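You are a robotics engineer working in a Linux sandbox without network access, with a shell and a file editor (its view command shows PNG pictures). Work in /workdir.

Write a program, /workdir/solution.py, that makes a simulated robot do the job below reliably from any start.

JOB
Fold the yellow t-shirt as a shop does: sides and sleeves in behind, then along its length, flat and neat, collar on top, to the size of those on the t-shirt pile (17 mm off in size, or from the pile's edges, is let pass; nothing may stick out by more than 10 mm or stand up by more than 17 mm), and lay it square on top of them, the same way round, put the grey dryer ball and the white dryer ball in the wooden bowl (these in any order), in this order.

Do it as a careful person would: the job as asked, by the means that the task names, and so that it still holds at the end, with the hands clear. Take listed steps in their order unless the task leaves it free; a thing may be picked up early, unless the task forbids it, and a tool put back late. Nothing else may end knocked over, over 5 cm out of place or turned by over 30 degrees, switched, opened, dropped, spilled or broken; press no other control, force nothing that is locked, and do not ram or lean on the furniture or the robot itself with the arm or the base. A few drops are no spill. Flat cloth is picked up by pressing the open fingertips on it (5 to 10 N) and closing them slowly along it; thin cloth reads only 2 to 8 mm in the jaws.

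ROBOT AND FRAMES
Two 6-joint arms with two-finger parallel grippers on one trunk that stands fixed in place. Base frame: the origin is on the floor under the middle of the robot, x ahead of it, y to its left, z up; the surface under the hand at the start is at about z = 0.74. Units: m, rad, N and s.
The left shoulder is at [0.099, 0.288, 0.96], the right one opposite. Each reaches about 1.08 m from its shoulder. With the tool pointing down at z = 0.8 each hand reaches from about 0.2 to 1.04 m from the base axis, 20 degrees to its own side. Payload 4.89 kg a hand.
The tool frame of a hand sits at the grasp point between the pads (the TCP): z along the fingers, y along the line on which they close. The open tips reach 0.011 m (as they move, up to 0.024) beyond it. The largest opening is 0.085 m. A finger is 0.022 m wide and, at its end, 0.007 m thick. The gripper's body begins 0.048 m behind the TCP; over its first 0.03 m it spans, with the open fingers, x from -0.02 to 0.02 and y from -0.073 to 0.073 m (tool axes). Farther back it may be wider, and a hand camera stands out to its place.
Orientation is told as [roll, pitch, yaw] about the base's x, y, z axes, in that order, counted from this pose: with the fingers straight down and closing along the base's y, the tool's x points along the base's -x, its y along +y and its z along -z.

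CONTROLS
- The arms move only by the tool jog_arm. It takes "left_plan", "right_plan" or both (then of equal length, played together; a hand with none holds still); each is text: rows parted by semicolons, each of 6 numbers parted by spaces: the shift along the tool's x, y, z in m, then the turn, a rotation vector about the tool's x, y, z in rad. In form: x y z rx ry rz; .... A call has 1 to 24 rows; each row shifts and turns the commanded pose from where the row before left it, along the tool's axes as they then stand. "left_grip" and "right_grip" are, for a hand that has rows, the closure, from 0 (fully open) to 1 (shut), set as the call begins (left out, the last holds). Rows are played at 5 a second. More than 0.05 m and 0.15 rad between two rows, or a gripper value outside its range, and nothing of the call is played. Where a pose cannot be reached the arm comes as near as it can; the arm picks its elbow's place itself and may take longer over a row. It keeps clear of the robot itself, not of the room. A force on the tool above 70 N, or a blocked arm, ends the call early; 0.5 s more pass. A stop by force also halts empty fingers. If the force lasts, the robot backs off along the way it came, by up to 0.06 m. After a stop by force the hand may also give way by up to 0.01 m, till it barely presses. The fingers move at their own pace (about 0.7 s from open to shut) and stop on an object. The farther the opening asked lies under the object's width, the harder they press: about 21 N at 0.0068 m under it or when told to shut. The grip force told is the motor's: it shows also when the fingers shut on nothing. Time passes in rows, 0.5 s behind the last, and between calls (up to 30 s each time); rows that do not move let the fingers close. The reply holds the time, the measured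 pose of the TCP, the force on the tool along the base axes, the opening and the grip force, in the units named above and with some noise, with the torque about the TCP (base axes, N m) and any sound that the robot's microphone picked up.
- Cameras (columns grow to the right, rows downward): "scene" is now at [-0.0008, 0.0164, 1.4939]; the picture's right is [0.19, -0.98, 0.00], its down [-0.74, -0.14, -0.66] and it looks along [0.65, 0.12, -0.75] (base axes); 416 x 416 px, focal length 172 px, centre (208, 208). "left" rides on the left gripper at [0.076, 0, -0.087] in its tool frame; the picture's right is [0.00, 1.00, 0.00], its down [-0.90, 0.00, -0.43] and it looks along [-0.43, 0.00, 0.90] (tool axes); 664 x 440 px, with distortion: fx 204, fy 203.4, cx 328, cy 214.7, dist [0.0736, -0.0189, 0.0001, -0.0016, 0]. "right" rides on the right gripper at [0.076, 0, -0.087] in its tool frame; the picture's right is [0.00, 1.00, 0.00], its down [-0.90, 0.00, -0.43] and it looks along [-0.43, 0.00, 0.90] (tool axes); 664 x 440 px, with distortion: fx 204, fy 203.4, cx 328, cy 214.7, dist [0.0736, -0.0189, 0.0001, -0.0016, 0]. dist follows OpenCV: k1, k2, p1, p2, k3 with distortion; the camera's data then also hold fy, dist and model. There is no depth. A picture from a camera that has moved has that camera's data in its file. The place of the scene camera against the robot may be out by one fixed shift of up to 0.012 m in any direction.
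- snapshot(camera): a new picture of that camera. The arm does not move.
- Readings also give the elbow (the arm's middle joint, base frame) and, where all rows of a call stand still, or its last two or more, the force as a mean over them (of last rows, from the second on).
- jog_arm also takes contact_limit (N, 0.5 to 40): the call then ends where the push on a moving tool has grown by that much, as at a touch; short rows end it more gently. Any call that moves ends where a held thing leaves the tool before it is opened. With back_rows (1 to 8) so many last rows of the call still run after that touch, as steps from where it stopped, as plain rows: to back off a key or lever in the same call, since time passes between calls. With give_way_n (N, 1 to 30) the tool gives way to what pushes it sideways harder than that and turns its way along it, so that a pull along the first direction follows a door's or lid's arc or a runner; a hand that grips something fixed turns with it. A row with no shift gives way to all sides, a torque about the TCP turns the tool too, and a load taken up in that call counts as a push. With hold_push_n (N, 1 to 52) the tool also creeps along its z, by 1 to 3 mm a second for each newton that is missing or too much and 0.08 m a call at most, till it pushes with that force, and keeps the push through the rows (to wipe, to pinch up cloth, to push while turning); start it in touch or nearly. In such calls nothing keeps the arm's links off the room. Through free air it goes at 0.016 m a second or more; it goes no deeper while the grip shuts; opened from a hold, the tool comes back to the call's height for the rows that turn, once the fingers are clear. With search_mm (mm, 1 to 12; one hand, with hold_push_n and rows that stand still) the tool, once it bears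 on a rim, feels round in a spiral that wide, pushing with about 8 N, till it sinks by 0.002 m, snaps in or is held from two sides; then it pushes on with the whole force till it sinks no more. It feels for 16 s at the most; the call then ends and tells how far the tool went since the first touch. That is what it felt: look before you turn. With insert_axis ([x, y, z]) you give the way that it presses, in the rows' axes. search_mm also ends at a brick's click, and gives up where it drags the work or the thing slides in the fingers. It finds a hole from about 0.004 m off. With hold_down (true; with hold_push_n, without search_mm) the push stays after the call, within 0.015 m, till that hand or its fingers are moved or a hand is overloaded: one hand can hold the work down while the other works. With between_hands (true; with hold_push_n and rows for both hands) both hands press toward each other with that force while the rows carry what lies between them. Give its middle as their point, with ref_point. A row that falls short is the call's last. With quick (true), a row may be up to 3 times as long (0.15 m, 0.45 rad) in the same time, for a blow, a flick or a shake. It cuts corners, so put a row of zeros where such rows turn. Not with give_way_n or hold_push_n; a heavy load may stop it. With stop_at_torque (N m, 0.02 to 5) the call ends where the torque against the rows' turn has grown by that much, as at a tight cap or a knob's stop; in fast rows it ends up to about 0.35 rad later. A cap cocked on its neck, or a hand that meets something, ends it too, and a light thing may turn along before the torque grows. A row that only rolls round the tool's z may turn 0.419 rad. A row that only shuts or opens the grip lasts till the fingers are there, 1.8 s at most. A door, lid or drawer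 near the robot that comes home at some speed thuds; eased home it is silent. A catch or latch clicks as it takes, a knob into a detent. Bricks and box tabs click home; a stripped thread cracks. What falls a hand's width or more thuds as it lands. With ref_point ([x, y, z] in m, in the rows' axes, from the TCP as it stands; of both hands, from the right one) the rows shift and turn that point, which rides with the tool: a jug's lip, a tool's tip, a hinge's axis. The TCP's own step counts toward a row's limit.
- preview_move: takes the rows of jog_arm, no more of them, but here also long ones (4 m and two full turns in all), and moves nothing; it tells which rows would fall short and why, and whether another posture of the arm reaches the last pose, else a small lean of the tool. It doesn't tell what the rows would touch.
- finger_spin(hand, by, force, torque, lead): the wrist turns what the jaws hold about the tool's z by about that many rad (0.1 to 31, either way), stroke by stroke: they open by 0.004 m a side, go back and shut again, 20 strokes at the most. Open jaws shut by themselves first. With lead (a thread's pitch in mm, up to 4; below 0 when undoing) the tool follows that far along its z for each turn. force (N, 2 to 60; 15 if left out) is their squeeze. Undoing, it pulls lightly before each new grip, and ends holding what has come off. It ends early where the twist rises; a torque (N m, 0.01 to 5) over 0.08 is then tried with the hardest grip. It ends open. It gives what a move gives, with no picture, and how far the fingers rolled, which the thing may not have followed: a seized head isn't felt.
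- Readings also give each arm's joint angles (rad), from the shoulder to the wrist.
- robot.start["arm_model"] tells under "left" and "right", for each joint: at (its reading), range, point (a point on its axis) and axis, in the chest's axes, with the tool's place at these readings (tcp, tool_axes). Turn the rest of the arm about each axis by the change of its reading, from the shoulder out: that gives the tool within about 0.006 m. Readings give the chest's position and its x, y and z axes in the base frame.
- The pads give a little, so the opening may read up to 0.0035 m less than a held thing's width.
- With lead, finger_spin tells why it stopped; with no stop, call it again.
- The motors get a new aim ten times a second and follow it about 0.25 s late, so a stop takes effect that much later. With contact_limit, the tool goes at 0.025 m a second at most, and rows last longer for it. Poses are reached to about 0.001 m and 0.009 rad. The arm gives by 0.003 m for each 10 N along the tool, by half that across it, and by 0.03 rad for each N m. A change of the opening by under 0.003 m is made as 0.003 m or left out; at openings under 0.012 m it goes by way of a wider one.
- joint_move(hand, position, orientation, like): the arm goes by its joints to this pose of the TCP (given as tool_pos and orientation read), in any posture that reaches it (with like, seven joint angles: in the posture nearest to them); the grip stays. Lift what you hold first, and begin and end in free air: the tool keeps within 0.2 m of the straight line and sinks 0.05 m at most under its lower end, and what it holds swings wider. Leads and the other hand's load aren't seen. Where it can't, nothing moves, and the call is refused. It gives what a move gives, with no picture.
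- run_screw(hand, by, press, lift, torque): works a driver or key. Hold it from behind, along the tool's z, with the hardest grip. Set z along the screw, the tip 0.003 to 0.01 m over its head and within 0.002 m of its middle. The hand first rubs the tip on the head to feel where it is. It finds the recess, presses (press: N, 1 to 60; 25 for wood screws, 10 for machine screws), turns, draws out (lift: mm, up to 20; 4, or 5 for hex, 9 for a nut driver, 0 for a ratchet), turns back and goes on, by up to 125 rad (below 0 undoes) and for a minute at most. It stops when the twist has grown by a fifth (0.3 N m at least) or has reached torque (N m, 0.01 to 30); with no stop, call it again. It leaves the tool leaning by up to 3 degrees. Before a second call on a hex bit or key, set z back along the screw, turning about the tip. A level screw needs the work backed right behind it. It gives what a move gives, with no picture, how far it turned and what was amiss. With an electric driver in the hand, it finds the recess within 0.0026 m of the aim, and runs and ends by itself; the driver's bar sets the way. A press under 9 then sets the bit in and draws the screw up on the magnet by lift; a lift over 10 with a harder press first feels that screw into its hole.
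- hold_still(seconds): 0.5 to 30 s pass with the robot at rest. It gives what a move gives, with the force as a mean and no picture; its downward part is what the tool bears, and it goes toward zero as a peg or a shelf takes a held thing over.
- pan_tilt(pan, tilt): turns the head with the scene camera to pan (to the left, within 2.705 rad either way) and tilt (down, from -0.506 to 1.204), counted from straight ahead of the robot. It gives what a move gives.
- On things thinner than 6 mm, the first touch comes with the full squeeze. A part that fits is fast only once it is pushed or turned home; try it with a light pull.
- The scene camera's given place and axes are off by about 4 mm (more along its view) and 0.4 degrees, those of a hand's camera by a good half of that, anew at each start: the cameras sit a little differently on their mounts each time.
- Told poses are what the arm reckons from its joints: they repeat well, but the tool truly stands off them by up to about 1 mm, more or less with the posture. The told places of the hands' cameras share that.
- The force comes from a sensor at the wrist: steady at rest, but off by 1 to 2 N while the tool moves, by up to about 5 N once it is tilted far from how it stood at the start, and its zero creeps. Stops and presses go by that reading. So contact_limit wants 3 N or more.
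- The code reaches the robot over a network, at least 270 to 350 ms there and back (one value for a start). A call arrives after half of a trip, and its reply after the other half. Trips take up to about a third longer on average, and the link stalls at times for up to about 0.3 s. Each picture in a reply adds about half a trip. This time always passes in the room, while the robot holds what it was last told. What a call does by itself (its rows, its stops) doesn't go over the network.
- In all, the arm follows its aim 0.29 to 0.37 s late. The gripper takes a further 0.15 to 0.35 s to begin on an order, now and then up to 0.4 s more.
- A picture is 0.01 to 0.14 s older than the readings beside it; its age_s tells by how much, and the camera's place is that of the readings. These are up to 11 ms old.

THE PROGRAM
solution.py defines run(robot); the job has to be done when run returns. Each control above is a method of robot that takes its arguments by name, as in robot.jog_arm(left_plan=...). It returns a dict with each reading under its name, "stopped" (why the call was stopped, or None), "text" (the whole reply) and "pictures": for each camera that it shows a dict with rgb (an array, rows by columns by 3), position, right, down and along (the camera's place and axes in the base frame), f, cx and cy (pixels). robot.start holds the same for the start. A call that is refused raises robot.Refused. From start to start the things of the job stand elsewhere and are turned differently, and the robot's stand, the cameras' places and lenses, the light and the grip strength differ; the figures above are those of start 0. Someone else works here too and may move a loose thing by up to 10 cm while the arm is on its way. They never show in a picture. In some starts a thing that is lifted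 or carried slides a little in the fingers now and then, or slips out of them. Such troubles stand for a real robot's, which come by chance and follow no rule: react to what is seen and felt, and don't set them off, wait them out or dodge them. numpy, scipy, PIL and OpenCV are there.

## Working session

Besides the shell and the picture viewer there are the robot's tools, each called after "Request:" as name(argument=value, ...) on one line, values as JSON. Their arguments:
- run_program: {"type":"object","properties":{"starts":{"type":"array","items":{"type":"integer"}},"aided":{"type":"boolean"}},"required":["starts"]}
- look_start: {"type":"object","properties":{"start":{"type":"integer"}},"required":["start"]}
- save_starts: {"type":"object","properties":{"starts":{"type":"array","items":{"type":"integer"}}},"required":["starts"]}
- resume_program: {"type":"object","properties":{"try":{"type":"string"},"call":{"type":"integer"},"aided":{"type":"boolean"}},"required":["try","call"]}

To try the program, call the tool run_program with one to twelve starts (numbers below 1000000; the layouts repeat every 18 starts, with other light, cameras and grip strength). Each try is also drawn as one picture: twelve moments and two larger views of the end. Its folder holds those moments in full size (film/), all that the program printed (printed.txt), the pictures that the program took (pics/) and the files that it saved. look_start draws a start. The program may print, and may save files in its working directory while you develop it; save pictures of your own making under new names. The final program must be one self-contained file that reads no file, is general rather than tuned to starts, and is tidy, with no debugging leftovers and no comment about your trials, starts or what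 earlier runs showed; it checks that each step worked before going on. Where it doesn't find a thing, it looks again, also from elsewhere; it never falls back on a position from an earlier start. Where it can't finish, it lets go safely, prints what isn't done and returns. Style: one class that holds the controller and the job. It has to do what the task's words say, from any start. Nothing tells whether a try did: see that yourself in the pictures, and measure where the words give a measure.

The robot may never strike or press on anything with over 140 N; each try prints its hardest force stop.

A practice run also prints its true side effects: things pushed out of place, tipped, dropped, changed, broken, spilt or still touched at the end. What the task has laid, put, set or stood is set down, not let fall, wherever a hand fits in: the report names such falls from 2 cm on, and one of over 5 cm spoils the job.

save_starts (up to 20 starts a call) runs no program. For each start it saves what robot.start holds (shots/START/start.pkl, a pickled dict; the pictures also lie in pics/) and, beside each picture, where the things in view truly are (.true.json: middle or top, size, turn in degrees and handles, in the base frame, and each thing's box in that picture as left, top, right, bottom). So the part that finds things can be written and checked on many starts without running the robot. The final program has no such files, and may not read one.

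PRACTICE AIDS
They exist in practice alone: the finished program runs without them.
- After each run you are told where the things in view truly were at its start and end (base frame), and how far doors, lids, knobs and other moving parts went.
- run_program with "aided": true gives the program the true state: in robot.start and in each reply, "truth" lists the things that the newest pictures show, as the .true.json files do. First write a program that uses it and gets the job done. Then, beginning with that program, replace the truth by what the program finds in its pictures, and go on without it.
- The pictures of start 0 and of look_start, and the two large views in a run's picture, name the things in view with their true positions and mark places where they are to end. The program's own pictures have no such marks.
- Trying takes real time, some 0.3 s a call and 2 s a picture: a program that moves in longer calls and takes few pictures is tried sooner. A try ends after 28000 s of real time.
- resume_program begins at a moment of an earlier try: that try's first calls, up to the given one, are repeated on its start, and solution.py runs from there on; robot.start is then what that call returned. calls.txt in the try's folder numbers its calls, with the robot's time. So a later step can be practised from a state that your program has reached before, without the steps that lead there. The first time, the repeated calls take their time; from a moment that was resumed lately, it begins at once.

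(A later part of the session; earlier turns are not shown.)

```bash
cd /workdir; cat src/c_things.py src/c_cloth.py
```

```text
    # ---- Seeing the table and the things on it ----

    def find_table(self):
        """Find the table's edges, from high above: its top is bluer than all round it."""
        grid = level_grid((0.05, -1.4), (1.1, 1.2), 0.005, self.table)
        ahead = (grid[..., 0] > 0.58) & (np.abs(grid[..., 1] + 0.1) < 0.35)
        for x, y in ((0.45, -0.05), (0.55, -0.15), (0.4, -0.2)):
            wanted = {hand: np.r_[x, y + aside, self.table + 0.5, 0, 0, 0] for hand, aside in zip(HANDS, (0.3, -0.3))}
            if not self.travel(self.settle(wanted, self.aim, JAW)[0], JAW):
                continue
            views = [sample(warmth(picture), picture, grid) for picture in map(self.picture, HANDS)]
            view = np.where(grid[..., 1] > y, *[view - np.nanmedian(view[ahead]) for view in views])
            mask = cv2.morphologyEx(np.uint8(np.abs(view) < 0.11), cv2.MORPH_OPEN, np.ones((7, 7), np.uint8))
            rows = mask.sum(1) > 150
            xs, ys = grid[rows, 0, 0], grid[0, mask[rows].sum(0) > 16, 1]
            if len(xs) > 20:
                self.bounds = np.array([[xs[0] - 0.005, ys[0]], [xs[0] + TABLE_DEPTH - 0.005, ys[-1]]])
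                return
        raise Halted('the table is not in sight')

    def scan(self):
        """Pictures that cover the table, in ever more and closer strips, each with its strip's middle."""
        (front, right), (_, left) = self.bounds
        for count in (2, 3, 4):
            width = (left - right - 0.2) / count
            for middle in np.c_[np.full(count, front + 0.3), left - 0.1 - width * (np.arange(count) + 0.5)]:
                yield self.look(middle + [[1, 1], [1, -1], [-1, -1], [-1, 1]] * np.array([0.27, width / 2])), middle

    def survey(self, names, ball_count):
        """Scan the table till these things and so many loose balls are found; returns the shirt's outline."""
        finders = dict(pile=self.pile_in, bowl=self.bowl_in, shirt=self.shirt_in)
        found, balls = {}, []
        for picture, middle in self.scan():
            for name in names:
                thing = finders[name](picture, middle, 0.5)
                if thing and (name not in found or name == 'shirt' and thing.area > found[name].area):
                    found[name] = thing
            balls += [ball for ball in self.balls_in(picture, middle, 0.45)
                      if all(norm(ball.middle - other.middle) > 0.035 for other in balls)]
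            if len(found) == len(names) and len(balls) >= ball_count:
                shirt = found.pop('shirt', None)
                kept = {name: thing for name, thing in self.things.items() if name not in BALLS}
                self.things = kept | found | dict(zip(BALLS, balls))
                return shirt
        raise Halted('not all things of the job are in sight')

    def patch(self, picture, mask, middle, half, height):
        """The largest patch of a picture's mask, as seen on a level over the table; None if there is none."""
        grid = level_grid(np.subtract(middle, half), np.add(middle, half), CELL, self.table + height)
        view = sample(mask, picture, grid)
        mask = cv2.morphologyEx(np.uint8(view > 0.5), cv2.MORPH_OPEN, np.ones((3, 3), np.uint8))
        loop = max(cv2.findContours(mask, cv2.RETR_EXTERNAL, cv2.CHAIN_APPROX_NONE)[0], key=cv2.contourArea, default=None)
        if loop is None or cv2.contourArea(loop) * CELL ** 2 < 0.004:
            return None
        inside = cv2.drawContours(np.zeros_like(mask), [loop], -1, 1, -1)
        points = grid[loop[:, 0, 1], loop[:, 0, 0], :2]
        edge, normals = resampled(np.mean([np.roll(points, k, 0) for k in range(-2, 3)], 0), 0.003)
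        return SimpleNamespace(
            edge=edge, normals=normals, area=inside.sum() * CELL ** 2, middle=grid[inside > 0, :2].mean(0), picture=picture,
            points=grid[inside > 0], whole=np.isfinite(view[cv2.dilate(inside, np.ones((5, 5), np.uint8)) > 0]).all())

    def warmth_over_table(self, picture):
        """The warmth of a picture's pixels, counted from that of the table's top."""
        field = warmth(picture)
        table = sample(field, picture, level_grid(*self.bounds, 0.01, self.table))
        return field - np.median(table[np.abs(table) < 0.45])

    def blue(self, picture):
        hue = hsv(picture)[0]
        return (hue > 98) & (hue < 120) & (self.warmth_over_table(picture) < -0.33)

    def pile_in(self, picture, middle, half):
        """The pile with the blue shirt on top, its axis toward the collar, or None."""
        top = self.patch(picture, self.blue(picture), middle, half, PILE_HEIGHT - 0.006)
        if top is None or not top.whole or not 0.75 < top.area / (4 * PILE_HALF.prod()) < 1.35:
            return None
        _, size, turn = cv2.minAreaRect(np.float32(top.edge))
        axis = heading(np.radians(turn + 90 * (size[1] > size[0])))
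        u, v = axes_of(axis) @ (top.edge - top.middle).T
        sides = [np.polyfit(u[part], v[part], 1)[0] for part in ((np.abs(u) < 0.075) & (side * v > 0) for side in (1, -1))]
        waviness = [np.std(u[(np.abs(v) < 0.075) & (side * u > 0)]) for side in (1, -1)]
        axis = heading(angle_of(axis) + np.mean(sides)) * np.sign(waviness[0] - waviness[1])
        axes = axes_of(axis)
        centre = np.percentile(top.edge @ axes.T, [1, 99], axis=0).mean(0) @ axes
        return Thing(centre, axis, PILE_HALF, 0.0, self.table + PILE_HEIGHT)

    def laden_pile_in(self, picture, middle, half):
        """The pile as the folded yellow shirt on it shows it, or None."""
        pile, shirt = self.things['pile'], self.shirt_in(picture, middle, half)
        if shirt is None or not shirt.whole or abs(shirt.area / PACKET.prod() - 1) > 0.2 or distance_to(pile, shirt.middle) > 0:
            return None
        box = self.box_of(shirt, pile.axis)[0]
        return pile if norm(box.middle - pile.middle) < 0.02 else pile._replace(middle=box.middle, axis=box.axis)

    def discs(self, picture, middle, half, height, radius, contrast):
        """Places of round things on the table, clearest first.

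        contrast rates the warmth just inside and outside their edge. That is a level circle at this
        height or, where the height is the radius, the edge of a ball, which faces the camera.
        """
        field = self.warmth_over_table(picture)

        def contrasts(centres, band):
            normal = unit(centres - picture['position']) if height == radius else np.tile(UP, (len(centres), 1))
            first = unit(np.cross(normal, [1.0, 0, 0]))
            spokes = ring([0, 0], radius, 16) @ np.stack([first, np.cross(normal, first)], 1)
            inner, outer = (sample(field, picture, centres[:, None] + spokes * size) for size in (1 - band, 1 + band))
            return np.nan_to_num(contrast(inner, outer), nan=-1.0)

        low, high = np.clip([np.subtract(middle, half), np.add(middle, half)], self.bounds[0], self.bounds[1] - [0.1, 0])
        centres = level_grid(low, high + radius / 4, radius / 4, self.table + height).reshape(-1, 3)
        scores, found = np.sort(contrasts(centres, 0.35), 1)[:, 3], []
        while scores.max() > 0.05 and len(found) < 3:
            centre, score = centres[scores.argmax()], scores.max()
            scores[norm(centres - centre) < 1.5 * radius] = -1
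            near = centre + level_grid((-0.4, -0.4), (0.41, 0.41), 0.04, 0).reshape(-1, 3) * radius
            fit = np.clip(contrasts(near, 0.12), 0, 1.5 * score).mean(1)
            found.append(near[fit >= 0.97 * fit.max(), :2].mean(0))
        return found

    def bowl_in(self, picture, middle, half):
        """The bowl, a brown disc far warmer in colour than the table, or None."""
        for place in self.discs(picture, middle, half, BOWL_HEIGHT - 0.004, BOWL_RADIUS, lambda inner, outer: inner - outer - 0.25):
            inside = np.c_[ring(place, 0.057, 16), np.full(16, self.table + BOWL_HEIGHT)]
            if 6 < np.median(sample(hsv(picture)[0], picture, inside[None])) < 19:
                return Thing(place, AHEAD, np.zeros(2), BOWL_RADIUS + 0.003, self.table + BOWL_HEIGHT + 0.002)
        return None

    def balls_in(self, picture, middle, half, in_bowl=False):
        """The dryer balls on the table or in the bowl: discs of an even colour, a little warmer than the table's."""
        def contrast(inner, outer):
            low, usual, high = np.sort(inner, 1)[:, [3, 8, 12]].T
            ground = np.sort(outer, 1)[:, 8] > 0.6 if in_bowl else np.sort(np.abs(outer), 1)[:, 9] < 0.15
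            like = ground & (usual > 0.07) & (usual < 0.55) & (high - low < 0.25)
            return np.where(like[:, None], np.abs(inner - outer) if in_bowl else inner - outer, 0)

        return [Thing(place, AHEAD, np.zeros(2), BALL_RADIUS + 0.004, self.table + 2 * BALL_RADIUS + 0.005)
                for place in self.discs(picture, middle, half, BALL_RADIUS, BALL_RADIUS, contrast)]

    def see(self, name, radius, **how):
        """Look closely at the pile or the bowl, farther round if it is not there, and note where it is."""
        middle = self.things[name].middle
        for around in (radius, radius + 0.12):
            picture = self.look(ring(middle, around), **how)
            for finder in (self.pile_in, self.laden_pile_in) if name == 'pile' else (self.bowl_in,):
                thing = finder(picture, middle, around + 0.1)
                if thing:
                    self.things[name] = thing
                    return picture
        raise Halted('the %s is not where it was' % name)

    # ---- Seeing the shirt ----

    def shirt_in(self, picture, middle, half=0.5):
        """The yellow shirt's outline in a picture, with the middle of its red print if that shows; or None."""
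        height = self.surface(middle) + (0.009 if self.surface(middle) else 0.005)
        shirt = self.patch(picture, yellow(picture), middle, half, height)
        if shirt:
            points = shirt.points[::4]
            printed = sample(red(picture), picture, points[None])[0] > 0.5
            shirt.print = points[printed, :2].mean(0) if printed.sum() * 4 * CELL ** 2 > 0.0006 else None
        return shirt

    def see_shirt(self, expected, margin=0.025):
        """The shirt's whole outline, looked for round the expected points, and then farther out."""
        for _ in range(4):
            region = ring(expected, margin)
            shirt = self.shirt_in(self.look(region), region.mean(0))
            if shirt and shirt.whole:
                return shirt
            expected, margin = (shirt.edge[::4], 0.07) if shirt else (expected, margin + 0.06)
        raise Halted('the yellow t-shirt is not in sight')

    @staticmethod
    def corners(edge, reach=8):
        """Indices of an outline's convex corners, and the directions in which they point."""
        back, forth = unit(edge - np.roll(edge, reach, 0)), unit(np.roll(edge, -reach, 0) - edge)
        bend = np.arctan2(dot(left_of(back), forth), dot(back, forth))
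        peak = (bend > min(0.5, bend.max() - 1e-6)) & (bend >= np.max([np.roll(bend, k) for k in range(-reach, reach + 1)], 0))
        return np.flatnonzero(peak), unit(back - forth)[peak]

    def fit_pattern(self, shirt):
        """Lay the flat shirt's pattern, a little sheared if need be, on as much of the outline as it matches.

        Adds place (pattern point -> table), score (about the matched length) and miss (for each pattern point).
        """
        maps = []
        for (i, own), (j, its), extra in itertools.product(zip(*self.corners(shirt.edge)), zip(*self.corners(self.pattern)),
                                                           (-0.4, -0.13, 0.13, 0.4)):
            x = heading(angle_of(its) - angle_of(own) + extra)
            turn = axes_of(x)
            maps.append(np.vstack([turn, self.pattern[j] - (shirt.edge[i] - shirt.middle) @ turn]))
        maps, normals = np.array(maps), shirt.normals[::3]
        points = np.c_[shirt.edge[::3] - shirt.middle, np.ones(len(normals))]
        for width in np.r_[np.geomspace(0.04, 0.01, 12), np.full(4, 0.01)]:
            at = points @ maps
            cell = np.clip(np.rint(at / 0.004).astype(int) + [120, 45], 0, 240)
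            near = self.nearest_in_pattern[cell[..., 0], cell[..., 1]]
            off, way = at - self.pattern[near], self.pattern_normals[near]
            weight = np.exp(-dot(off, off) / width ** 2) * (dot(normals @ maps[:, :2], way) > 0.75)
            x = unit(maps[:, 0] - left_of(maps[:, 1]))
            strain = (maps[:, :2] - np.stack([x, left_of(x)], 1)).reshape(-1, 4)
            score = 0.009 * (weight.sum(1) - 2 * (dot(off, way) > 0.025).sum(1)) - 2 * dot(strain, strain)
            slopes = (points[:, :, None] * way[:, :, None]).reshape(len(maps), -1, 6)
            weighted = (slopes * weight[..., None]).transpose(0, 2, 1)
            pull = weighted @ dot(off, way)[..., None] + 0.03 * np.c_[strain, np.zeros((len(maps), 2))][..., None]
            maps = maps - np.linalg.solve(weighted @ slopes + np.diag([0.03] * 4 + [0.3] * 2), pull).reshape(-1, 3, 2)
            maps = maps[np.argsort(-score)[:max(len(maps) * 4 // 5, 4)]]
        back, origin = np.linalg.inv(maps[0, :2]), maps[0, 2]
        shirt.place = lambda point: shirt.middle + (np.asarray(point) - origin) @ back
        shirt.score, shirt.across, shirt.along = score.max(), unit(back[0]), unit(back[1])
        shirt.miss = cKDTree(shirt.edge).query(shirt.place(self.pattern))[0]
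        return shirt

    def shows(self, shirt, point, radius=0.05):
        """The share of the pattern round one of its points that the outline matches."""
        return (shirt.miss[norm(self.pattern - point) < radius] < 0.012).mean()

    @staticmethod
    def edge_along(shirt, point, way):
        """The place nearest to a point where the outline crosses the line from it along a direction."""
        offset = shirt.edge - point
        rank = np.abs(offset @ left_of(way)) + 0.02 * np.abs(offset @ way) + (shirt.normals @ way < 0.1)
        return point + way * (offset[rank.argmin()] @ way)

    def tip_pinch(self, shirt, index):
        """A pinch just inside a tip of the outline, closing across it; deeper in after pinches that failed."""
        tip, depth = shirt.edge[index], 0.02 + 0.012 * (self.failures % 3)
        inward = unit(shirt.edge[norm(shirt.edge - tip) < 0.04].mean(0) - tip - 0.002 * shirt.normals[index])
        return Pinch(tip + depth * inward, left_of(inward))

    # ---- Handling cloth ----

    def plan_handling(self, pinches, stations, opening):
        """The best choice of hands and wrist turns for pinching cloth and taking it along stations."""
        best = None
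        for hands, flips in itertools.product(itertools.permutations(HANDS, len(pinches)),
                                              itertools.product((0, np.pi), repeat=len(pinches))):
            wanted, leans = {}, {}
            for hand, pinch, flip in zip(hands, pinches, flips):
                outward = angle_of(pinch.point - self.arms[hand].base[:2])
                yaw = outward + wrapped(angle_of(pinch.across) - np.pi / 2 + flip - outward)
                wanted[hand] = np.r_[pinch.point, self.table + self.surface(pinch.point), yaw, pinch.lean]
                leans[hand] = np.arange(-7, 8)[:, None] * 0.1 * left_of(pinch.across)
            for hand in set(HANDS) - set(hands):
                wanted[hand], leans[hand] = self.parked(hand, np.vstack([s.points for s in stations])), LEANS
            down, cost = self.settle(wanted, self.aim, opening, leans=leans)
            if down is None:
                continue
            cost = 4 * cost + 0.01 * sum(abs(wanted[hand][3] - self.aim[hand][3]) for hand in hands)
            cost += sum(max(-np.sign(self.arms[hand].base[1]) * down[hand][1] - 0.1, 0) for hand in hands)
            if cost > (best.cost if best else 1e3):
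                continue
            holding = {hand: down[hand] for hand in hands}
            carry, extra = self.plan(self.carry_legs(holding, stations), down)
            if cost + extra >= (best.cost if best else 1e3):
                continue
            over = self.settle({hand: down[hand] + [0, 0, 0.09, 0, 0, 0] for hand in hands}, down, opening)[0]
            way = over and self.route(over, opening)
            descent = way and self.plan([Leg({hand: down[hand] + [0, 0, 0.02, 0, 0, 0] for hand in hands},
                                             0.045, opening, 2, True)], over)[0]
            if descent:
                best = SimpleNamespace(cost=cost + extra, holding=holding, opening=opening, approach=way + descent,
                                       stations=stations, carry=carry)
        return best

    def carry_legs(self, holding, stations):
        """The legs through stations of hands that have pinched cloth in these poses."""
        return [Leg({hand: np.r_[point, self.table + height, pose[3] + s.turn, turned(pose[4:], s.turn) + s.lean]
                     for (hand, pose), point, height in zip(holding.items(), s.points, np.broadcast_to(s.height, len(holding)))},
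                    s.step, s.opening, s.rest) for s in stations]

    def best_handling(self, options, opening=GATHER):
        """The best of some options (drawback, pinches, stations), which come by rising drawback; None if none will do."""
        best = None
        for drawback, pinches, stations in options:
            if best and best.cost < drawback + 1.0:
                break
            handling = self.plan_handling(pinches, stations, opening)
            if handling and (best is None or handling.cost + drawback < best.cost):
                best, best.cost = handling, handling.cost + drawback
        return best

    def surface(self, point):
        """Height over the table of what cloth lies on at a point; a little more on the pile, to spare its top shirt."""
        pile = self.things.get('pile')
        return PILE_HEIGHT + 0.006 if pile and distance_to(pile, point) <= 0 else 0.0

    def pinch_up(self, handling):
        """Press the open fingertips on the cloth and shut them along it."""
        hands, opening = list(handling.holding), handling.opening
        self.play(handling.approach)
        zero = {hand: self.push_up(hand) for hand in hands}
        floor = {hand: self.aim[hand][2] - 0.0212 for hand in hands}

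        def toward(push):
            """The shifts that bring the hands to this push, short of pressing on what the cloth lies on."""
            return {hand: [0, 0, max((self.push_up(hand) - zero[hand] - push) * 0.0003, floor[hand] - self.aim[hand][2])]
                    for hand in hands}

        self.shift(hands, [0, 0, -0.0195], 0.01, opening, rest=2)
        for _ in range(6):
            if all(-0.0011 < by[2] < 0.0016 for by in toward(6.5).values()):
                break
            self.shift(hands, toward(6.5), 0.01, opening, rest=2)
        self.shift(hands, toward(9), 0.007, 0.0, rest=3)
        if min(self.reply[hand + '_grip_width'] for hand in hands) < 0.0012:
            raise Halted('the fingers shut on nothing')

    def handle(self, handling, revise=None):
        """Pinch, carry and let go as planned. False if there is no plan or the cloth had to be put down.

        revise may change the stations that lie beyond the highest one, once the hands are there.
        """
        if handling is None:
            return False
        try:
            self.pinch_up(handling)
            rest = handling.carry
            if revise:
                done = 1 + np.argmax([np.max(station.height) for station in handling.stations])
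                self.play(rest[:done])
                rest = self.plan(self.carry_legs(handling.holding, revise(handling.stations[done:])), self.aim)[0] or rest[done:]
            self.play(rest)
            self.failures = 0
            return True
        except Halted as reason:
            self.failures += 1
            print('Handling the shirt was broken off:', reason)
            self.put_down()
            return False

    def persist(self, shirt, plan, revise=None):
        """Handle the shirt as planned from its outline, and anew after a failure that has left it as it lay."""
        for _ in range(3):
            handling = plan(shirt)
            if handling is None:
                return False
            if self.handle(handling, revise):
                return True
            before, shirt = shirt, self.see_shirt(shirt.edge[::6])
            if cKDTree(before.edge).query(shirt.edge)[0].max() > 0.03:
                break
        raise Halted('the shirt slipped from the fingers')

    def put_down(self):
        """Lower whatever the hands hold to what lies below, let go and lift the hands clear."""
        holding = [hand for hand in HANDS if self.opening[hand] == 0]
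        low = [hand for hand in HANDS if hand in holding or self.aim[hand][2] < self.table + 0.1]
        for hands, height, opening in ((holding, 0.03, 0.0), (holding, 0.03, GATHER), (low, 0.14, GATHER)):
            goals = {hand: self.aim[hand].copy() for hand in hands}
            for goal in goals.values():
                level = self.table + self.surface(goal[:2]) + height
                goal[2] = level if hands is low else min(level, goal[2] + 0.003)
            with contextlib.suppress(Halted):
                self.play(goals and self.plan([Leg(goals, 0.045, opening, 2)], self.aim)[0] or [])

    @staticmethod
    def lay_stations(held, ends, way, length, drag=0.06, tilt=0.4, surface=0.0, turn=0.0):
        """Stations that lift cloth till it hangs free and lay it out behind the hands as they go one way."""
        held, ends = np.asarray(held), np.asarray(ends)
        spread, end_spread = held - held.mean(0), ends - ends.mean(0)
        if len(held) > 1:
            turn = wrapped(angle_of(end_spread[0]) - angle_of(spread[0]))
        hang = ends.mean(0) - way * (length + drag)

        def on_way(share):
            size = norm(spread) + share * (norm(end_spread) - norm(spread))
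            return held.mean(0) + share * (hang - held.mean(0)) + size[:, None] * heading(angle_of(spread) + share * turn)

        top = surface + length + 0.015
        return [Station(held, 0.04 + surface), Station(on_way(0.25), 0.75 * top, 0.25 * turn, step=0.06),
                Station(on_way(0.6), top, 0.6 * turn, step=0.06), Station(on_way(1.0), top, turn, step=0.06, rest=2),
                Station(ends - 0.05 * way, surface + 0.045, turn, tilt * way),
                Station(ends, surface + 0.004, turn, tilt * way, 0.03)]

    @staticmethod
    def leave_stations(last, way, opening=0.024, back=0.035, rise=0.004):
        """Stations that open the fingers and draw them off the cloth's edge, which they stroke flat."""
        last = last._replace(opening=opening, step=0.02)
        clear = last._replace(points=last.points + back * way, height=last.height + rise)
        return [last._replace(rest=2), clear, clear._replace(height=last.height + 0.1, step=0.045)]
```

```bash
cd /workdir; cat src/d_spread.py
```

```text
    # ---- Making room ----

    def pile_at(self, y):
        return self.things['pile']._replace(middle=np.array([self.things['pile'].middle[0], y]), axis=AHEAD)

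    def follow(self, strokes, opening, hands=HANDS[::-1]):
        """Take a hand along the first of some strokes that it can follow, till it meets a firm push.

        A stroke has five points: over its start, its start, its end, backed off, and clear. Each is given as place,
        height, line between the fingers, lean and length of a row. Returns the place where the stroke ended, or None.
        """
        for stroke, hand, flip in itertools.product(strokes, hands, (0, 1)):
            first = angle_of(stroke[0][2])
            turn = wrapped(first + (flip - 0.5) * np.pi)
            legs = [Leg({hand: np.r_[place, self.table + height, turn + wrapped(angle_of(line) - first), lean]}, step, opening, 0, True)
                    for place, height, line, lean, step in stroke]
            start = {other: self.parked(other, [point[0] for point in stroke]) for other in HANDS} | legs[0].goals
            planned = self.plan(legs[1:], start)[0]
            if planned and self.reach(hand, start[hand], opening):
                self.play(planned[:1])
                with contextlib.suppress(Halted):
                    self.play(planned[1:2], contact_limit=12)
                end = self.aim[hand][:2]
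                for before, leg in zip(legs[2:], legs[3:]):
                    self.shift([hand], (leg.goals[hand] - before.goals[hand])[:3], leg.step, opening)
                return end
        return None

    def stroke(self, name, goal):
        """Push the pile sideways at its lowest shirt, or draw the empty bowl with the fingers spread in it, toward a goal."""
        thing = self.things.pop(name)
        if name == 'pile':
            side = np.sign(left_of(thing.axis) @ (goal.middle - thing.middle))
            line = [(thing, 0.03, 0.1, 0.1), (thing, 0.03, 0.0012, 0.03), (goal, 0.0, 0.0012, 0.015),
                    (goal, 0.03, 0.003, 0.03), (goal, 0.04, 0.13, 0.04)]
            strokes = [[(at.middle - side * left_of(at.axis) * (at.half[1] + gap), height, at.axis, -lean * side * left_of(at.axis), step)
                        for at, gap, height, step in line] for lean in (0.3, 0.15)]
        else:
            way, outward = unit(goal.middle - thing.middle), unit(goal.middle - self.arms['left'].base[:2])
            line = [(thing.middle, 0.12, 0.1), (thing.middle, 0.016, 0.03), (goal.middle + 0.016 * way, 0.016, 0.015),
                    (goal.middle, 0.016, 0.02), (goal.middle, 0.12, 0.04)]
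            strokes = [[(place, height, way, -lean * outward, step) for place, height, step in line] for lean in (0, 0.2)]
        try:
            end = self.follow(strokes, JAW) if name == 'pile' else self.follow(strokes, BALL_LOOSE, HANDS)
            if end is None:
                raise Halted('the %s is out of reach' % name)
            thing = goal._replace(middle=goal.middle + end - strokes[0][2][0])
        finally:
            self.things[name] = thing

    def slide(self, name, goal):
        """Slide the pile or the bowl along the table till it is seen at a goal, and note where it belongs."""
        thing = self.homes.setdefault(name, self.things[name])
        ends = np.array([self.things[name].middle, goal.middle])
        self.clear_of_balls([Thing(ends.mean(0), AHEAD, thing.half + np.abs(ends[1] - ends[0]) / 2, thing.radius + 0.06, self.table)])
        for _ in range(4):
            with contextlib.suppress(Halted):
                self.see(name, 0.17 if name == 'pile' else 0.1)
            if (np.abs(goal.middle - self.things[name].middle) < [0.035, 0.02]).all():
                return
            self.stroke(name, goal)
        raise Halted('the %s could not be moved' % name)

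    def clear_of_balls(self, zones):
        for name in BALLS:
            if name in self.things and min(distance_to(zone, self.things[name].middle) for zone in zones) < BALL_RADIUS:
                self.move_ball(name, self.hands_for(name)[:1], zones + self.work_zones)

    def best_place(self, outline, names=('pile', 'bowl')):
        """Where the near end of a flat shirt of this outline is to lie, clear of these things and well in reach; and its room."""
        (front, right), (_, left) = self.bounds
        near = max(front + 0.01, 0.28)
        places = level_grid((near, right + 0.3), (near + 0.11, left - 0.3), 0.01, 0)[..., :2].reshape(-1, 2)
        points = places[:, None] + np.vstack([outline * [1, share] for share in (1, 0.5, 0)])
        room = np.min([distance_to(self.things[name], points).min(1) for name in names], 0)
        best = np.argmax(8 * np.minimum(room, 0.035) - 0.6 * np.abs(places[:, 1]) - places[:, 0])
        return places[best], room[best]

    def make_room(self):
        """Choose where to spread and to fold the shirt, and clear these places.

        A bowl or a pile that crowds them out of the reach of both arms is slid aside.
        """
        collar_ahead = self.pattern[::6, ::-1]
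        collar_near = [LENGTH, 0] - collar_ahead
        bowl = self.things['bowl']
        if self.best_place(collar_ahead, ['bowl'])[0][1] < -0.2:
            self.slide('bowl', bowl._replace(middle=np.array([bowl.middle[0], self.bounds[1, 1] - 0.13])))
        place, room = self.best_place(collar_near)
        if place[1] > 0.11 or room < 0.01:
            self.slide('pile', self.pile_at(self.best_place(collar_ahead, ['bowl'])[0][1] - 0.35))
        self.spread_place, self.fold_place = self.best_place(collar_ahead)[0] + 0.02 * AHEAD, self.best_place(collar_near)[0]
        self.work_zones = [Thing(place + 0.24 * AHEAD, AHEAD, np.array([0.26, width]), 0.05, self.table)
                           for place, width in ((self.spread_place - 0.02 * AHEAD, 0.23), (self.fold_place, 0.16))]
        self.clear_of_balls(self.work_zones)

    # ---- Spreading the shirt ----

    def drag_out(self, shirt):
        """Lift the shirt by a tip of its outline and lay it out long across the work place."""
        corners = self.corners(shirt.edge)[0]
        end, way = np.array([max(self.bounds[0, 0] + 0.18, 0.4), self.spread_place[1] + 0.3]), unit([-0.12, 1])

        def options():
            for rank, index in enumerate(corners[np.argsort(-(shirt.edge[corners] @ [0.7, -0.7]))]):
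                tip = self.tip_pinch(shirt, index)
                for turn, short in itertools.product((0, 0.5, -0.5, 1.0, -1.0, 1.57), (0, 0.08)):
                    pinch = tip._replace(across=heading(angle_of(tip.across) + turn))
                    stations = self.lay_stations([pinch.point], [end - short * way], way, 0.42, 0.04, 0.0)
                    stations[0] = stations[0]._replace(height=0.08)
                    stations[1] = stations[1]._replace(points=[pinch.point], height=0.36)
                    stations[-1] = stations[-1]._replace(height=0.015)
                    yield 10 * rank + 2 * abs(turn), [pinch], stations + self.leave_stations(stations[-1], way, 0.035, 0.02, 0.03)

        return self.best_handling(options()), np.array([end + 0.03 * way, *(end - 0.42 * way + np.outer([0.13, -0.13], AHEAD))])

    def lay_forward(self, pinches, stretch):
        """Lift the shirt at two pinches and lay it out with them at the far side, level with each other."""
        held, length = np.array([pinch.point for pinch in pinches]), 0.31
        apart = np.outer([0.5, -0.5], LEFT) * np.sign(held[0, 1] - held[1, 1]) * (norm(held[0] - held[1]) + stretch)

        def options():
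            for rank, (x, drag) in enumerate(itertools.product((length, length - 0.05, length - 0.1), (0.06, 0.0, -0.06))):
                stations = self.lay_stations(held, self.spread_place + x * AHEAD + apart, AHEAD, length, drag)
                yield 1.5 * rank, pinches, stations + self.leave_stations(stations[-1], AHEAD, 0.03, 0.025, 0.02)

        return self.best_handling(options()), self.spread_place + [[-0.03, 0.2], [-0.03, -0.2], [0.33, 0.25], [0.33, -0.25]]

    def lay_by_ends(self, shirt):
        first = shirt.edge[:, 1].argmax()
        ends = first, norm(shirt.edge - shirt.edge[first]).argmax()
        return self.lay_forward([self.tip_pinch(shirt, index) for index in ends], 0.01)

    def lay_by_sleeves(self, shirt, side):
        """Lay the shirt out by the sleeve that lies open and the tip of its outline opposite to it."""
        sleeve = norm(shirt.edge - shirt.place([side * (CUFF_TOP[0] + 0.01), CUFF_TOP[1] + 0.005])).argmin()
        opposite = np.argmax(shirt.edge @ unit(shirt.place([-side * 0.2, 0.3]) - shirt.place([side * 0.2, 0.33])))
        pinches = [self.tip_pinch(shirt, index) for index in (sleeve, opposite)]
        across = left_of(unit(pinches[0].point - pinches[1].point))
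        return self.lay_forward([pinch._replace(across=across) for pinch in pinches], 0.015)

    def lay_by_hem(self, shirt, turn_over):
        """Lift the shirt by the corners of its hem and lay it out, collar near if the wrists can turn so far."""
        pinches = []
        gather, inset, stretch = 0.028, 0.015, 0.012
        for side in (1, -1):
            out = side * shirt.across
            point = self.edge_along(shirt, shirt.place([side * 0.136, 0.02]), out) - inset * out
            pinches.append(Pinch(self.edge_along(shirt, point, -shirt.along) + (gather / 2 - 0.004) * shirt.along, shirt.along))
        held, face = np.array([pinch.point for pinch in pinches]), -1 if turn_over else 1
        span = np.clip(2 * (HEM[0] - inset) + stretch, norm(held[0] - held[1]), norm(held[0] - held[1]) + 0.015 + stretch)
        ways = [(-AHEAD, self.fold_place + LENGTH * AHEAD)] + [(side * LEFT, self.spread_place + [0.22, -side * 0.22]) for side in (1, -1)]

        def options():
            for rank, (along, hem) in enumerate(ways):
                if face * shirt.along @ along < -0.45:
                    continue
                ends = hem + 0.03 * along - np.outer([0.5, -0.5], left_of(along)) * face * span
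                for drag in (0.06, 0.03, 0.0, -0.03):
                    stations = self.lay_stations(held, ends, -along, 0.43, drag)
                    yield 30 * bool(rank) - 60 * drag, pinches, stations + self.leave_stations(stations[-1], -along, 0.024, 0.045)

        return self.best_handling(options(), gather), self.fold_place + [LENGTH, 0] - self.pattern[::8, ::-1]

    def spread(self, expected):
        """Lay the shirt out again and again till it lies flat, front down and collar near."""
        done = []
        for _ in range(16):
            shirt = self.fit_pattern(self.see_shirt(expected))
            hem, neck, sleeves = ([self.shows(shirt, (side * v, u), radius) for side in (1, -1)]
                                  for v, u, radius in ((*HEM, 0.08), (*NECK_POINT, 0.05), (0.2, 0.31, 0.09)))
            flat, front_up = shirt.score > 0.9 and shirt.area > 0.125, shirt.print is not None
            self.note('fit %.2f hem %.2f neck %.2f sleeves %s area %.3f print %d along %.0f' % (shirt.score, min(hem), min(neck), np.round(sleeves, 2), shirt.area, front_up, np.degrees(angle_of(shirt.along))))
            neat = min(hem + neck) > (0.5 if done[-2:] == ['hem'] * 2 else 0.72)
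            if flat and neat and not front_up and shirt.along @ AHEAD < -0.96:
                return shirt
            steps = {}
            if (flat or shirt.score > 0.6 and min(hem) > 0.7) and done[-4:] != ['hem'] * 4:
                steps['hem'] = lambda: self.lay_by_hem(shirt, front_up or not flat and shirt.along @ AHEAD > 0)
            if shirt.score > 0.5 and shirt.area > 0.07 and max(sleeves) > 0.7 and done[-2:] != ['sleeves'] * 2:
                steps['sleeves'] = lambda: self.lay_by_sleeves(shirt, (1, -1)[np.argmax(sleeves)])
            if done[-1:] == ['drag'] and self.failures < 3 and (np.ptp(shirt.edge[:, 1]) > 0.39 or done[-3:] == ['drag'] * 3):
                steps['ends'] = lambda: self.lay_by_ends(shirt)
            steps['drag'] = lambda: self.drag_out(shirt)
            for name, step in steps.items():
                handling, expected = step()
                self.note(name, handling and handling.cost)
                if handling:
                    break
            else:
                raise Halted('the shirt is out of reach')
            if self.handle(handling):
                done.append(name)
            else:
                expected = np.vstack([expected, shirt.edge[::8]])
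        raise Halted('the shirt could not be spread flat')
```

```bash
cd /workdir; cat src/e_fold.py
```

```text
    # ---- Folding ----

    def demand(self, measure, limit, complaint):
        """Halt if a measure of the shirt is over its limit, which eases from one go to the next."""
        if measure > limit + self.slack:
            raise Halted(complaint)

    @staticmethod
    def side_line(shirt, ends, out):
        """A line moved onto the straight edge of the outline near it, and how far the outline strays from it."""
        along, length = unit(ends[1] - ends[0]), norm(ends[1] - ends[0])
        run, off = np.array([along, out]) @ (shirt.edge - ends[0]).T
        near = (run > 0.02) & (run < length - 0.02) & (np.abs(off) < 0.06) & (shirt.normals @ out > 0.5)
        if near.sum() * 0.003 < length / 2:
            raise Halted('a side of the shirt is not straight')
        weights = np.ones(near.sum())
        for _ in range(6):
            line = np.polyfit(run[near], off[near], 1, w=weights)
            weights = 1 / np.hypot(1, (off[near] - np.polyval(line, run[near])) / 0.003)
        return ends + np.outer(np.polyval(line, [0, length]), out), (off - np.polyval(line, run)).max()

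    def box_of(self, shirt, axis):
        """The box that a folded shirt lies in, given its axis roughly, and how far its outline strays beyond the sides."""
        axes = axes_of(axis)
        low, high = np.percentile(shirt.edge @ axes.T, [1, 99], axis=0)
        line = np.array([[low[0], (low[1] + high[1]) / 2], [high[0], (low[1] + high[1]) / 2]]) @ axes
        sides, strays = zip(*[self.side_line(shirt, line + PILE_HALF[1] * out, out) for out in (axes[1], -axes[1])])
        line, half = np.mean(sides, 0), np.array([high[0] - low[0], norm(sides[0] - sides[1]).mean()]) / 2
        self.note('box', (2 * half).round(4), 'widths', norm(sides[0] - sides[1]).round(4), 'stray', round(max(strays), 4))
        return Thing(line.mean(0), unit(line[1] - line[0]), half, 0.0, self.table), max(strays)

    @staticmethod
    def arc_stations(held, way, spans, landing, bulge):
        """Stations that take pinched cloth over one way, each pinch by its span, in a gable that bulges toward an arc."""
        return [Station(held + np.outer(share * spans, way),
                        landing + spans * ((1 - bulge) * min(share, 1 - share) + bulge * np.sqrt(share * (1 - share))), step=0.035)
                for share in (0.1, 0.3, 0.5, 0.7, 0.9, 1.0)]

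    def plan_side_fold(self, shirt, line, out):
        """Plan to fold a side in over a line from hem to collar, by its sleeve and as near to its hem as a hand reaches."""
        along, gather = unit(line[1] - line[0]), 0.03 + 0.008 * min(self.failures, 2)
        hem, sleeve = self.edge_along(shirt, line[0] + 0.04 * out, -along), line[0] + 0.325 * along + 0.1 * out

        def options():
            for rank, inset in enumerate((0.02, 0.045, 0.07, 0.095)):
                edge = np.array([self.edge_along(shirt, point, out) for point in (hem + inset * along, sleeve)])
                held = edge - (gather / 2 - 0.004) * out
                stations = self.arc_stations(held, -out, 2 * (held - line[0]) @ out - gather, np.array([0.007, 0.012]), 0.4)
                yield 1.5 * rank, [Pinch(point, out) for point in held], stations + self.leave_stations(stations[-1], -out, 0.024, 0.045)

        return self.best_handling(options(), gather)

    def fold_side(self, shirt, line, out):
        if not self.persist(shirt, lambda seen: self.plan_side_fold(seen, line, out)):
            raise Halted('a side of the shirt is out of reach')

    def fold_sides(self, shirt):
        """Fold both sides in; returns the outline of the strip and its box, whose axis points to the collar."""
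        first = shirt.place([[STRIP_WIDTH / 2, 0.0], [STRIP_WIDTH / 2, 0.425]])
        across = left_of(unit(first[1] - first[0]))
        rest = shirt.edge[(shirt.edge - first[0]) @ across > 0]
        self.fold_side(shirt, first, -across)
        shirt = self.see_shirt(np.vstack([first, rest]), 0.04)
        self.note('first moved', ((self.side_line(shirt, first, -across)[0] - first) @ -across).round(4))
        first, stray = self.side_line(shirt, first, -across)
        self.demand(stray, 0.015, 'the first side is not folded in neatly')
        along = unit(first[1] - first[0])
        second = first + STRIP_WIDTH * left_of(along)
        self.fold_side(shirt, second, left_of(along))
        strip = self.see_shirt(np.vstack([first, second]), 0.045)
        box, stray = self.box_of(strip, along)
        self.demand(max(stray, abs(2 * box.half[1] - STRIP_WIDTH - 0.005), LENGTH - 0.015 - 2 * box.half[0]), 0.015,
                    'the sides are not folded in neatly')
        return strip, box

    def end_pinches(self, shirt, box, gather, tip, farthest=np.inf):
        """Pinches that straddle, at its corners, the end of a folded shirt to which its box's axis points.

        Where not all layers reach that end, the pinches may be drawn in a little toward those that end farthest from the middle.
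        """
        pinches = []
        for out in np.outer([1, -1], left_of(box.axis)):
            side = self.edge_along(shirt, box.middle + (box.half[0] - 0.06) * box.axis + box.half[1] * out, out)
            end = self.edge_along(shirt, side - 0.02 * out, box.axis)
            inset = gather / 2 - 0.004 + np.clip((end - box.middle) @ box.axis - farthest, 0, 0.015)
            self.note('end at %.4f inset %.4f' % ((end - box.middle) @ box.axis + box.half[0], inset))
            pinches.append(Pinch(end - inset * box.axis, box.axis, 0.1 * out + tip * box.axis))
        return pinches

    def plan_cross_fold(self, strip, box, pull):
        """Plan to draw the strip nearer by its shoulders and to fold these over onto the hem."""
        gather, way = 0.045, -box.axis
        pinches = self.end_pinches(strip, box, gather, 0.04)
        held = np.array([pinch.point for pinch in pinches])
        stations = [Station(held - share * pull * way, height, step=0.03) for share, height in ((0.2, 0.035), (1.0, 0.04))]
        stations += self.arc_stations(held - pull * way, way, 2 * (box.middle - held) @ way - gather + self.V['over2'], 0.015, self.V['bulge2'])
        return self.best_handling([(0, pinches, stations + self.leave_stations(stations[-1], way, 0.024, 0.06))], gather)

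    def onto_hem(self, stations, hem, way):
        """Stations moved aside and turned as far as the strip's hem is seen to have swung from where it should lie."""
        for hand in HANDS:
            end = self.shirt_in(self.picture(hand), hem - 0.02 * way, 0.14)
            if end and end.whole:
                with contextlib.suppress(Halted):
                    box = self.box_of(end, way)[0]
                    place, turn = box.middle + (hem - box.middle) @ box.axis * box.axis, wrapped(angle_of(box.axis) - angle_of(way))
                    self.note('HEM', hand, 'aside %.4f turn %.3f along %.4f' % ((place - hem) @ left_of(way), turn, (box.middle - hem) @ way + box.half[0]))
                    return [station._replace(points=place + turned(station.points - hem, turn), turn=turn) for station in stations]
        return stations

    def fold_across(self, strip, box):
        """Fold the strip in half; returns the outline of the packet and its box, whose axis points to the collar."""
        way, pull = -box.axis, np.clip(box.middle[0] + box.half[0] - 0.82, 0.02, 0.18)
        hem = box.middle + (box.half[0] - pull - 0.03) * way
        if not self.persist(strip, lambda seen: self.plan_cross_fold(seen, box, pull), lambda rest: self.onto_hem(rest, hem, way)):
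            raise Halted('the shoulders of the shirt are out of reach')
        packet = self.see_shirt(box_corners(box._replace(middle=hem - PACKET[0] / 2 * way, half=PACKET / 2)), 0.045)
        box, stray = self.box_of(packet, way)
        self.demand(max(stray, abs(2 * box.half[0] - PACKET[0]) - 0.01, self.collar_misfit(packet, box) - 0.012), 0.012,
                    'the shirt is not folded across neatly')
        return packet, box

    def collar_misfit(self, packet, box):
        """How far the top layer of a packet falls short of the open end or lies to one side, told by the print on it."""
        if packet.print is None:
            return np.inf
        along, across = axes_of(box.axis) @ (packet.print - box.middle)
        self.note('print to end %.4f aside %.4f' % (box.half[0] - along, across))
        return max(box.half[0] - along - PRINT_TO_NECK, abs(across) - 0.008)

    # ---- Laying the shirt on the pile ----

    def plan_transfer(self, packet, box):
        """Plan to lift the packet by the corners of its open end, hem and shoulders together, and to lay it on the pile."""
        pile, gather = self.things['pile'], 0.055
        hem = np.inf if packet.print is None or not self.V['inward'] else PRINT_TO_HEM - 2 * box.half[0] - (packet.print - box.middle) @ box.axis
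        pinches = self.end_pinches(packet, box, gather, 0.08, hem)
        held = np.array([pinch.point for pinch in pinches])
        own = (held - box.middle) @ axes_of(box.axis).T * [1, 1.04] - [0.019, 0]
        stations = self.lay_stations(held, pile.middle + own @ axes_of(pile.axis), pile.axis, 0.2, self.V['drag'], -0.3, PILE_HEIGHT)
        stations[:2] = Station(held - 0.02 * box.axis, 0.05), Station(held - 0.12 * box.axis, 0.2)
        stations[2] = stations[2]._replace(points=(stations[1].points + stations[3].points) / 2)
        stations[5] = stations[5]._replace(height=PILE_HEIGHT + 0.012)
        stations = [station._replace(step=step) for station, step in zip(stations, (0.03, 0.04, 0.04, 0.04, 0.03, 0.02))]
        return self.best_handling([(0, pinches, stations + self.leave_stations(stations[-1], pile.axis, 0.04, 0.07))], gather)

    def lay_on_pile(self, packet, box):
        """Lay the packet on the pile. A pile that only one hand can reach is slid nearer first."""
        self.see('pile', 0.17)
        if not self.persist(packet, lambda seen: self.plan_transfer(seen, box)):
            self.slide('pile', self.pile_at(box.middle[1] - 2 * PILE_HALF[1] - 0.045))
            if not self.persist(packet, lambda seen: self.plan_transfer(seen, box)):
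                raise Halted('the pile is out of reach')

    def nudge(self, shirt):
        """Push in the side or the folded end of the shirt where it lies most off the pile. False if there is no need or no way."""
        pile, parts = self.things['pile'], []
        for own_out, own_place in (((0, 1), (-0.06, 0)), ((0, -1), (-0.06, 0)), ((0, 1), (0.05, 0)), ((0, -1), (0.05, 0)), ((-1, 0), (0, 0))):
            out, place = np.array([own_out, own_place]) @ axes_of(pile.axis) + [[0, 0], pile.middle]
            outward, beside = axes_of(out) @ (shirt.edge - place).T
            outward = outward[np.abs(beside) < 0.05]
            parts.append(((outward.max() + outward.min()) / 2, np.ptp(outward) / 2, out, place))
        off, half, out, place = max(parts, key=lambda part: part[0])
        self.note('NUDGE off %.4f half %.4f' % (off, half), out.round(1), ((place - pile.middle) @ pile.axis).round(2))
        low = self.V['low']
        line = [(0.04, 0.09, 0.1), (0.04, low, 0.03), (0.012, low, 0.015), (0.04, low + 0.002, 0.02), (0.045, 0.09, 0.04)]
        strokes = [[(place + (half + gap + off * (gap > 0.02)) * out, PILE_HEIGHT + height, left_of(out), lean * out, step)
                    for gap, height, step in line] for lean in (0.0, 0.15, -0.2, -0.35)]
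        return off > self.V['off'] and self.follow(strokes, JAW) is not None

    def square_up(self):
        """Nudge the shirt till it lies square on the pile; returns its outline."""
        for nudges_left in (3, 2, 1, 0):
            shirt = self.see_shirt(box_corners(self.things['pile']), 0.05)
            if not nudges_left or not self.nudge(shirt):
                return shirt

    def pat(self, box):
        """Press down the corners of the folded end, where the shirt is thickest."""
        for place in box_corners(box._replace(half=box.half - [0.025, 0.02]))[2:]:
            line = [(0.09, 0.1), (0.04, 0.03), (0.001, 0.01), (0.04, 0.02), (0.09, 0.04)]
            self.follow([[(place, PILE_HEIGHT + height, box.axis, lean, step) for height, step in line] for lean in LEANS[:37]], 0.0)

    def height_over_pile(self, shirt, box):
        """How far the shirt on the pile rises at most, by matching its grain with that in a picture from a little aside."""
        hand = shirt.picture['hand']
        aside = (self.aim[hand] + np.r_[step * self.frame[hand][1][:, 1], 0, 0, 0] for step in (0.09, -0.09))
        if not any(self.reach(hand, pose, JAW) for pose in aside):
            raise Halted('no camera can be brought over the pile')
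        pictures = shirt.picture, self.picture(hand)
        grains = [grain(picture) for picture in pictures]
        grid = level_grid(0.004 - box.half, box.half - 0.004, CELL, 0)[..., :2] @ axes_of(box.axis) + box.middle
        match = []
        for millimetres in range(64):
            points = np.dstack([grid, np.full(grid.shape[:2], self.table + PILE_HEIGHT + millimetres / 1000)])
            first, second = (np.nan_to_num(sample(field, picture, points)) for field, picture in zip(grains, pictures))
            match.append(cv2.GaussianBlur(first * second, (0, 0), 0.007 / CELL))
        return cv2.medianBlur(np.uint8(np.argmax(match, 0) * (np.max(match, 0) > 0.2)), 11).max() / 1000

    def finish_on_pile(self):
        """Square and pat the shirt. Halts unless it is then true to the pile's size and edges, collar on top and flat."""
        pile = self.things['pile']
        for patted in (False, True):
            shirt = self.square_up()
            box, stray = self.box_of(shirt, pile.axis)
            height = self.height_over_pile(shirt, box)
            self.note('HEIGHT', height)
            if patted or height < self.V['pat']:
                break
            self.pat(box)
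        seen = (shirt.edge - pile.middle) @ axes_of(pile.axis).T
        beyond = np.array([seen.max(0), -seen.min(0)]) - PACKET / 2
        if self.patch(shirt.picture, self.blue(shirt.picture), pile.middle, 0.3, PILE_HEIGHT):
            raise Halted('the shirt does not cover the pile')
        self.demand(np.abs([*beyond, beyond.sum(0)]).max(), 0.013, 'the shirt is not true to the pile')
        self.demand(max(stray, self.collar_misfit(shirt, box)), 0.007, 'something sticks out of the folded shirt')
        self.demand(height, SHIRT_HEIGHT + 0.02, 'the folded shirt is not flat')
```

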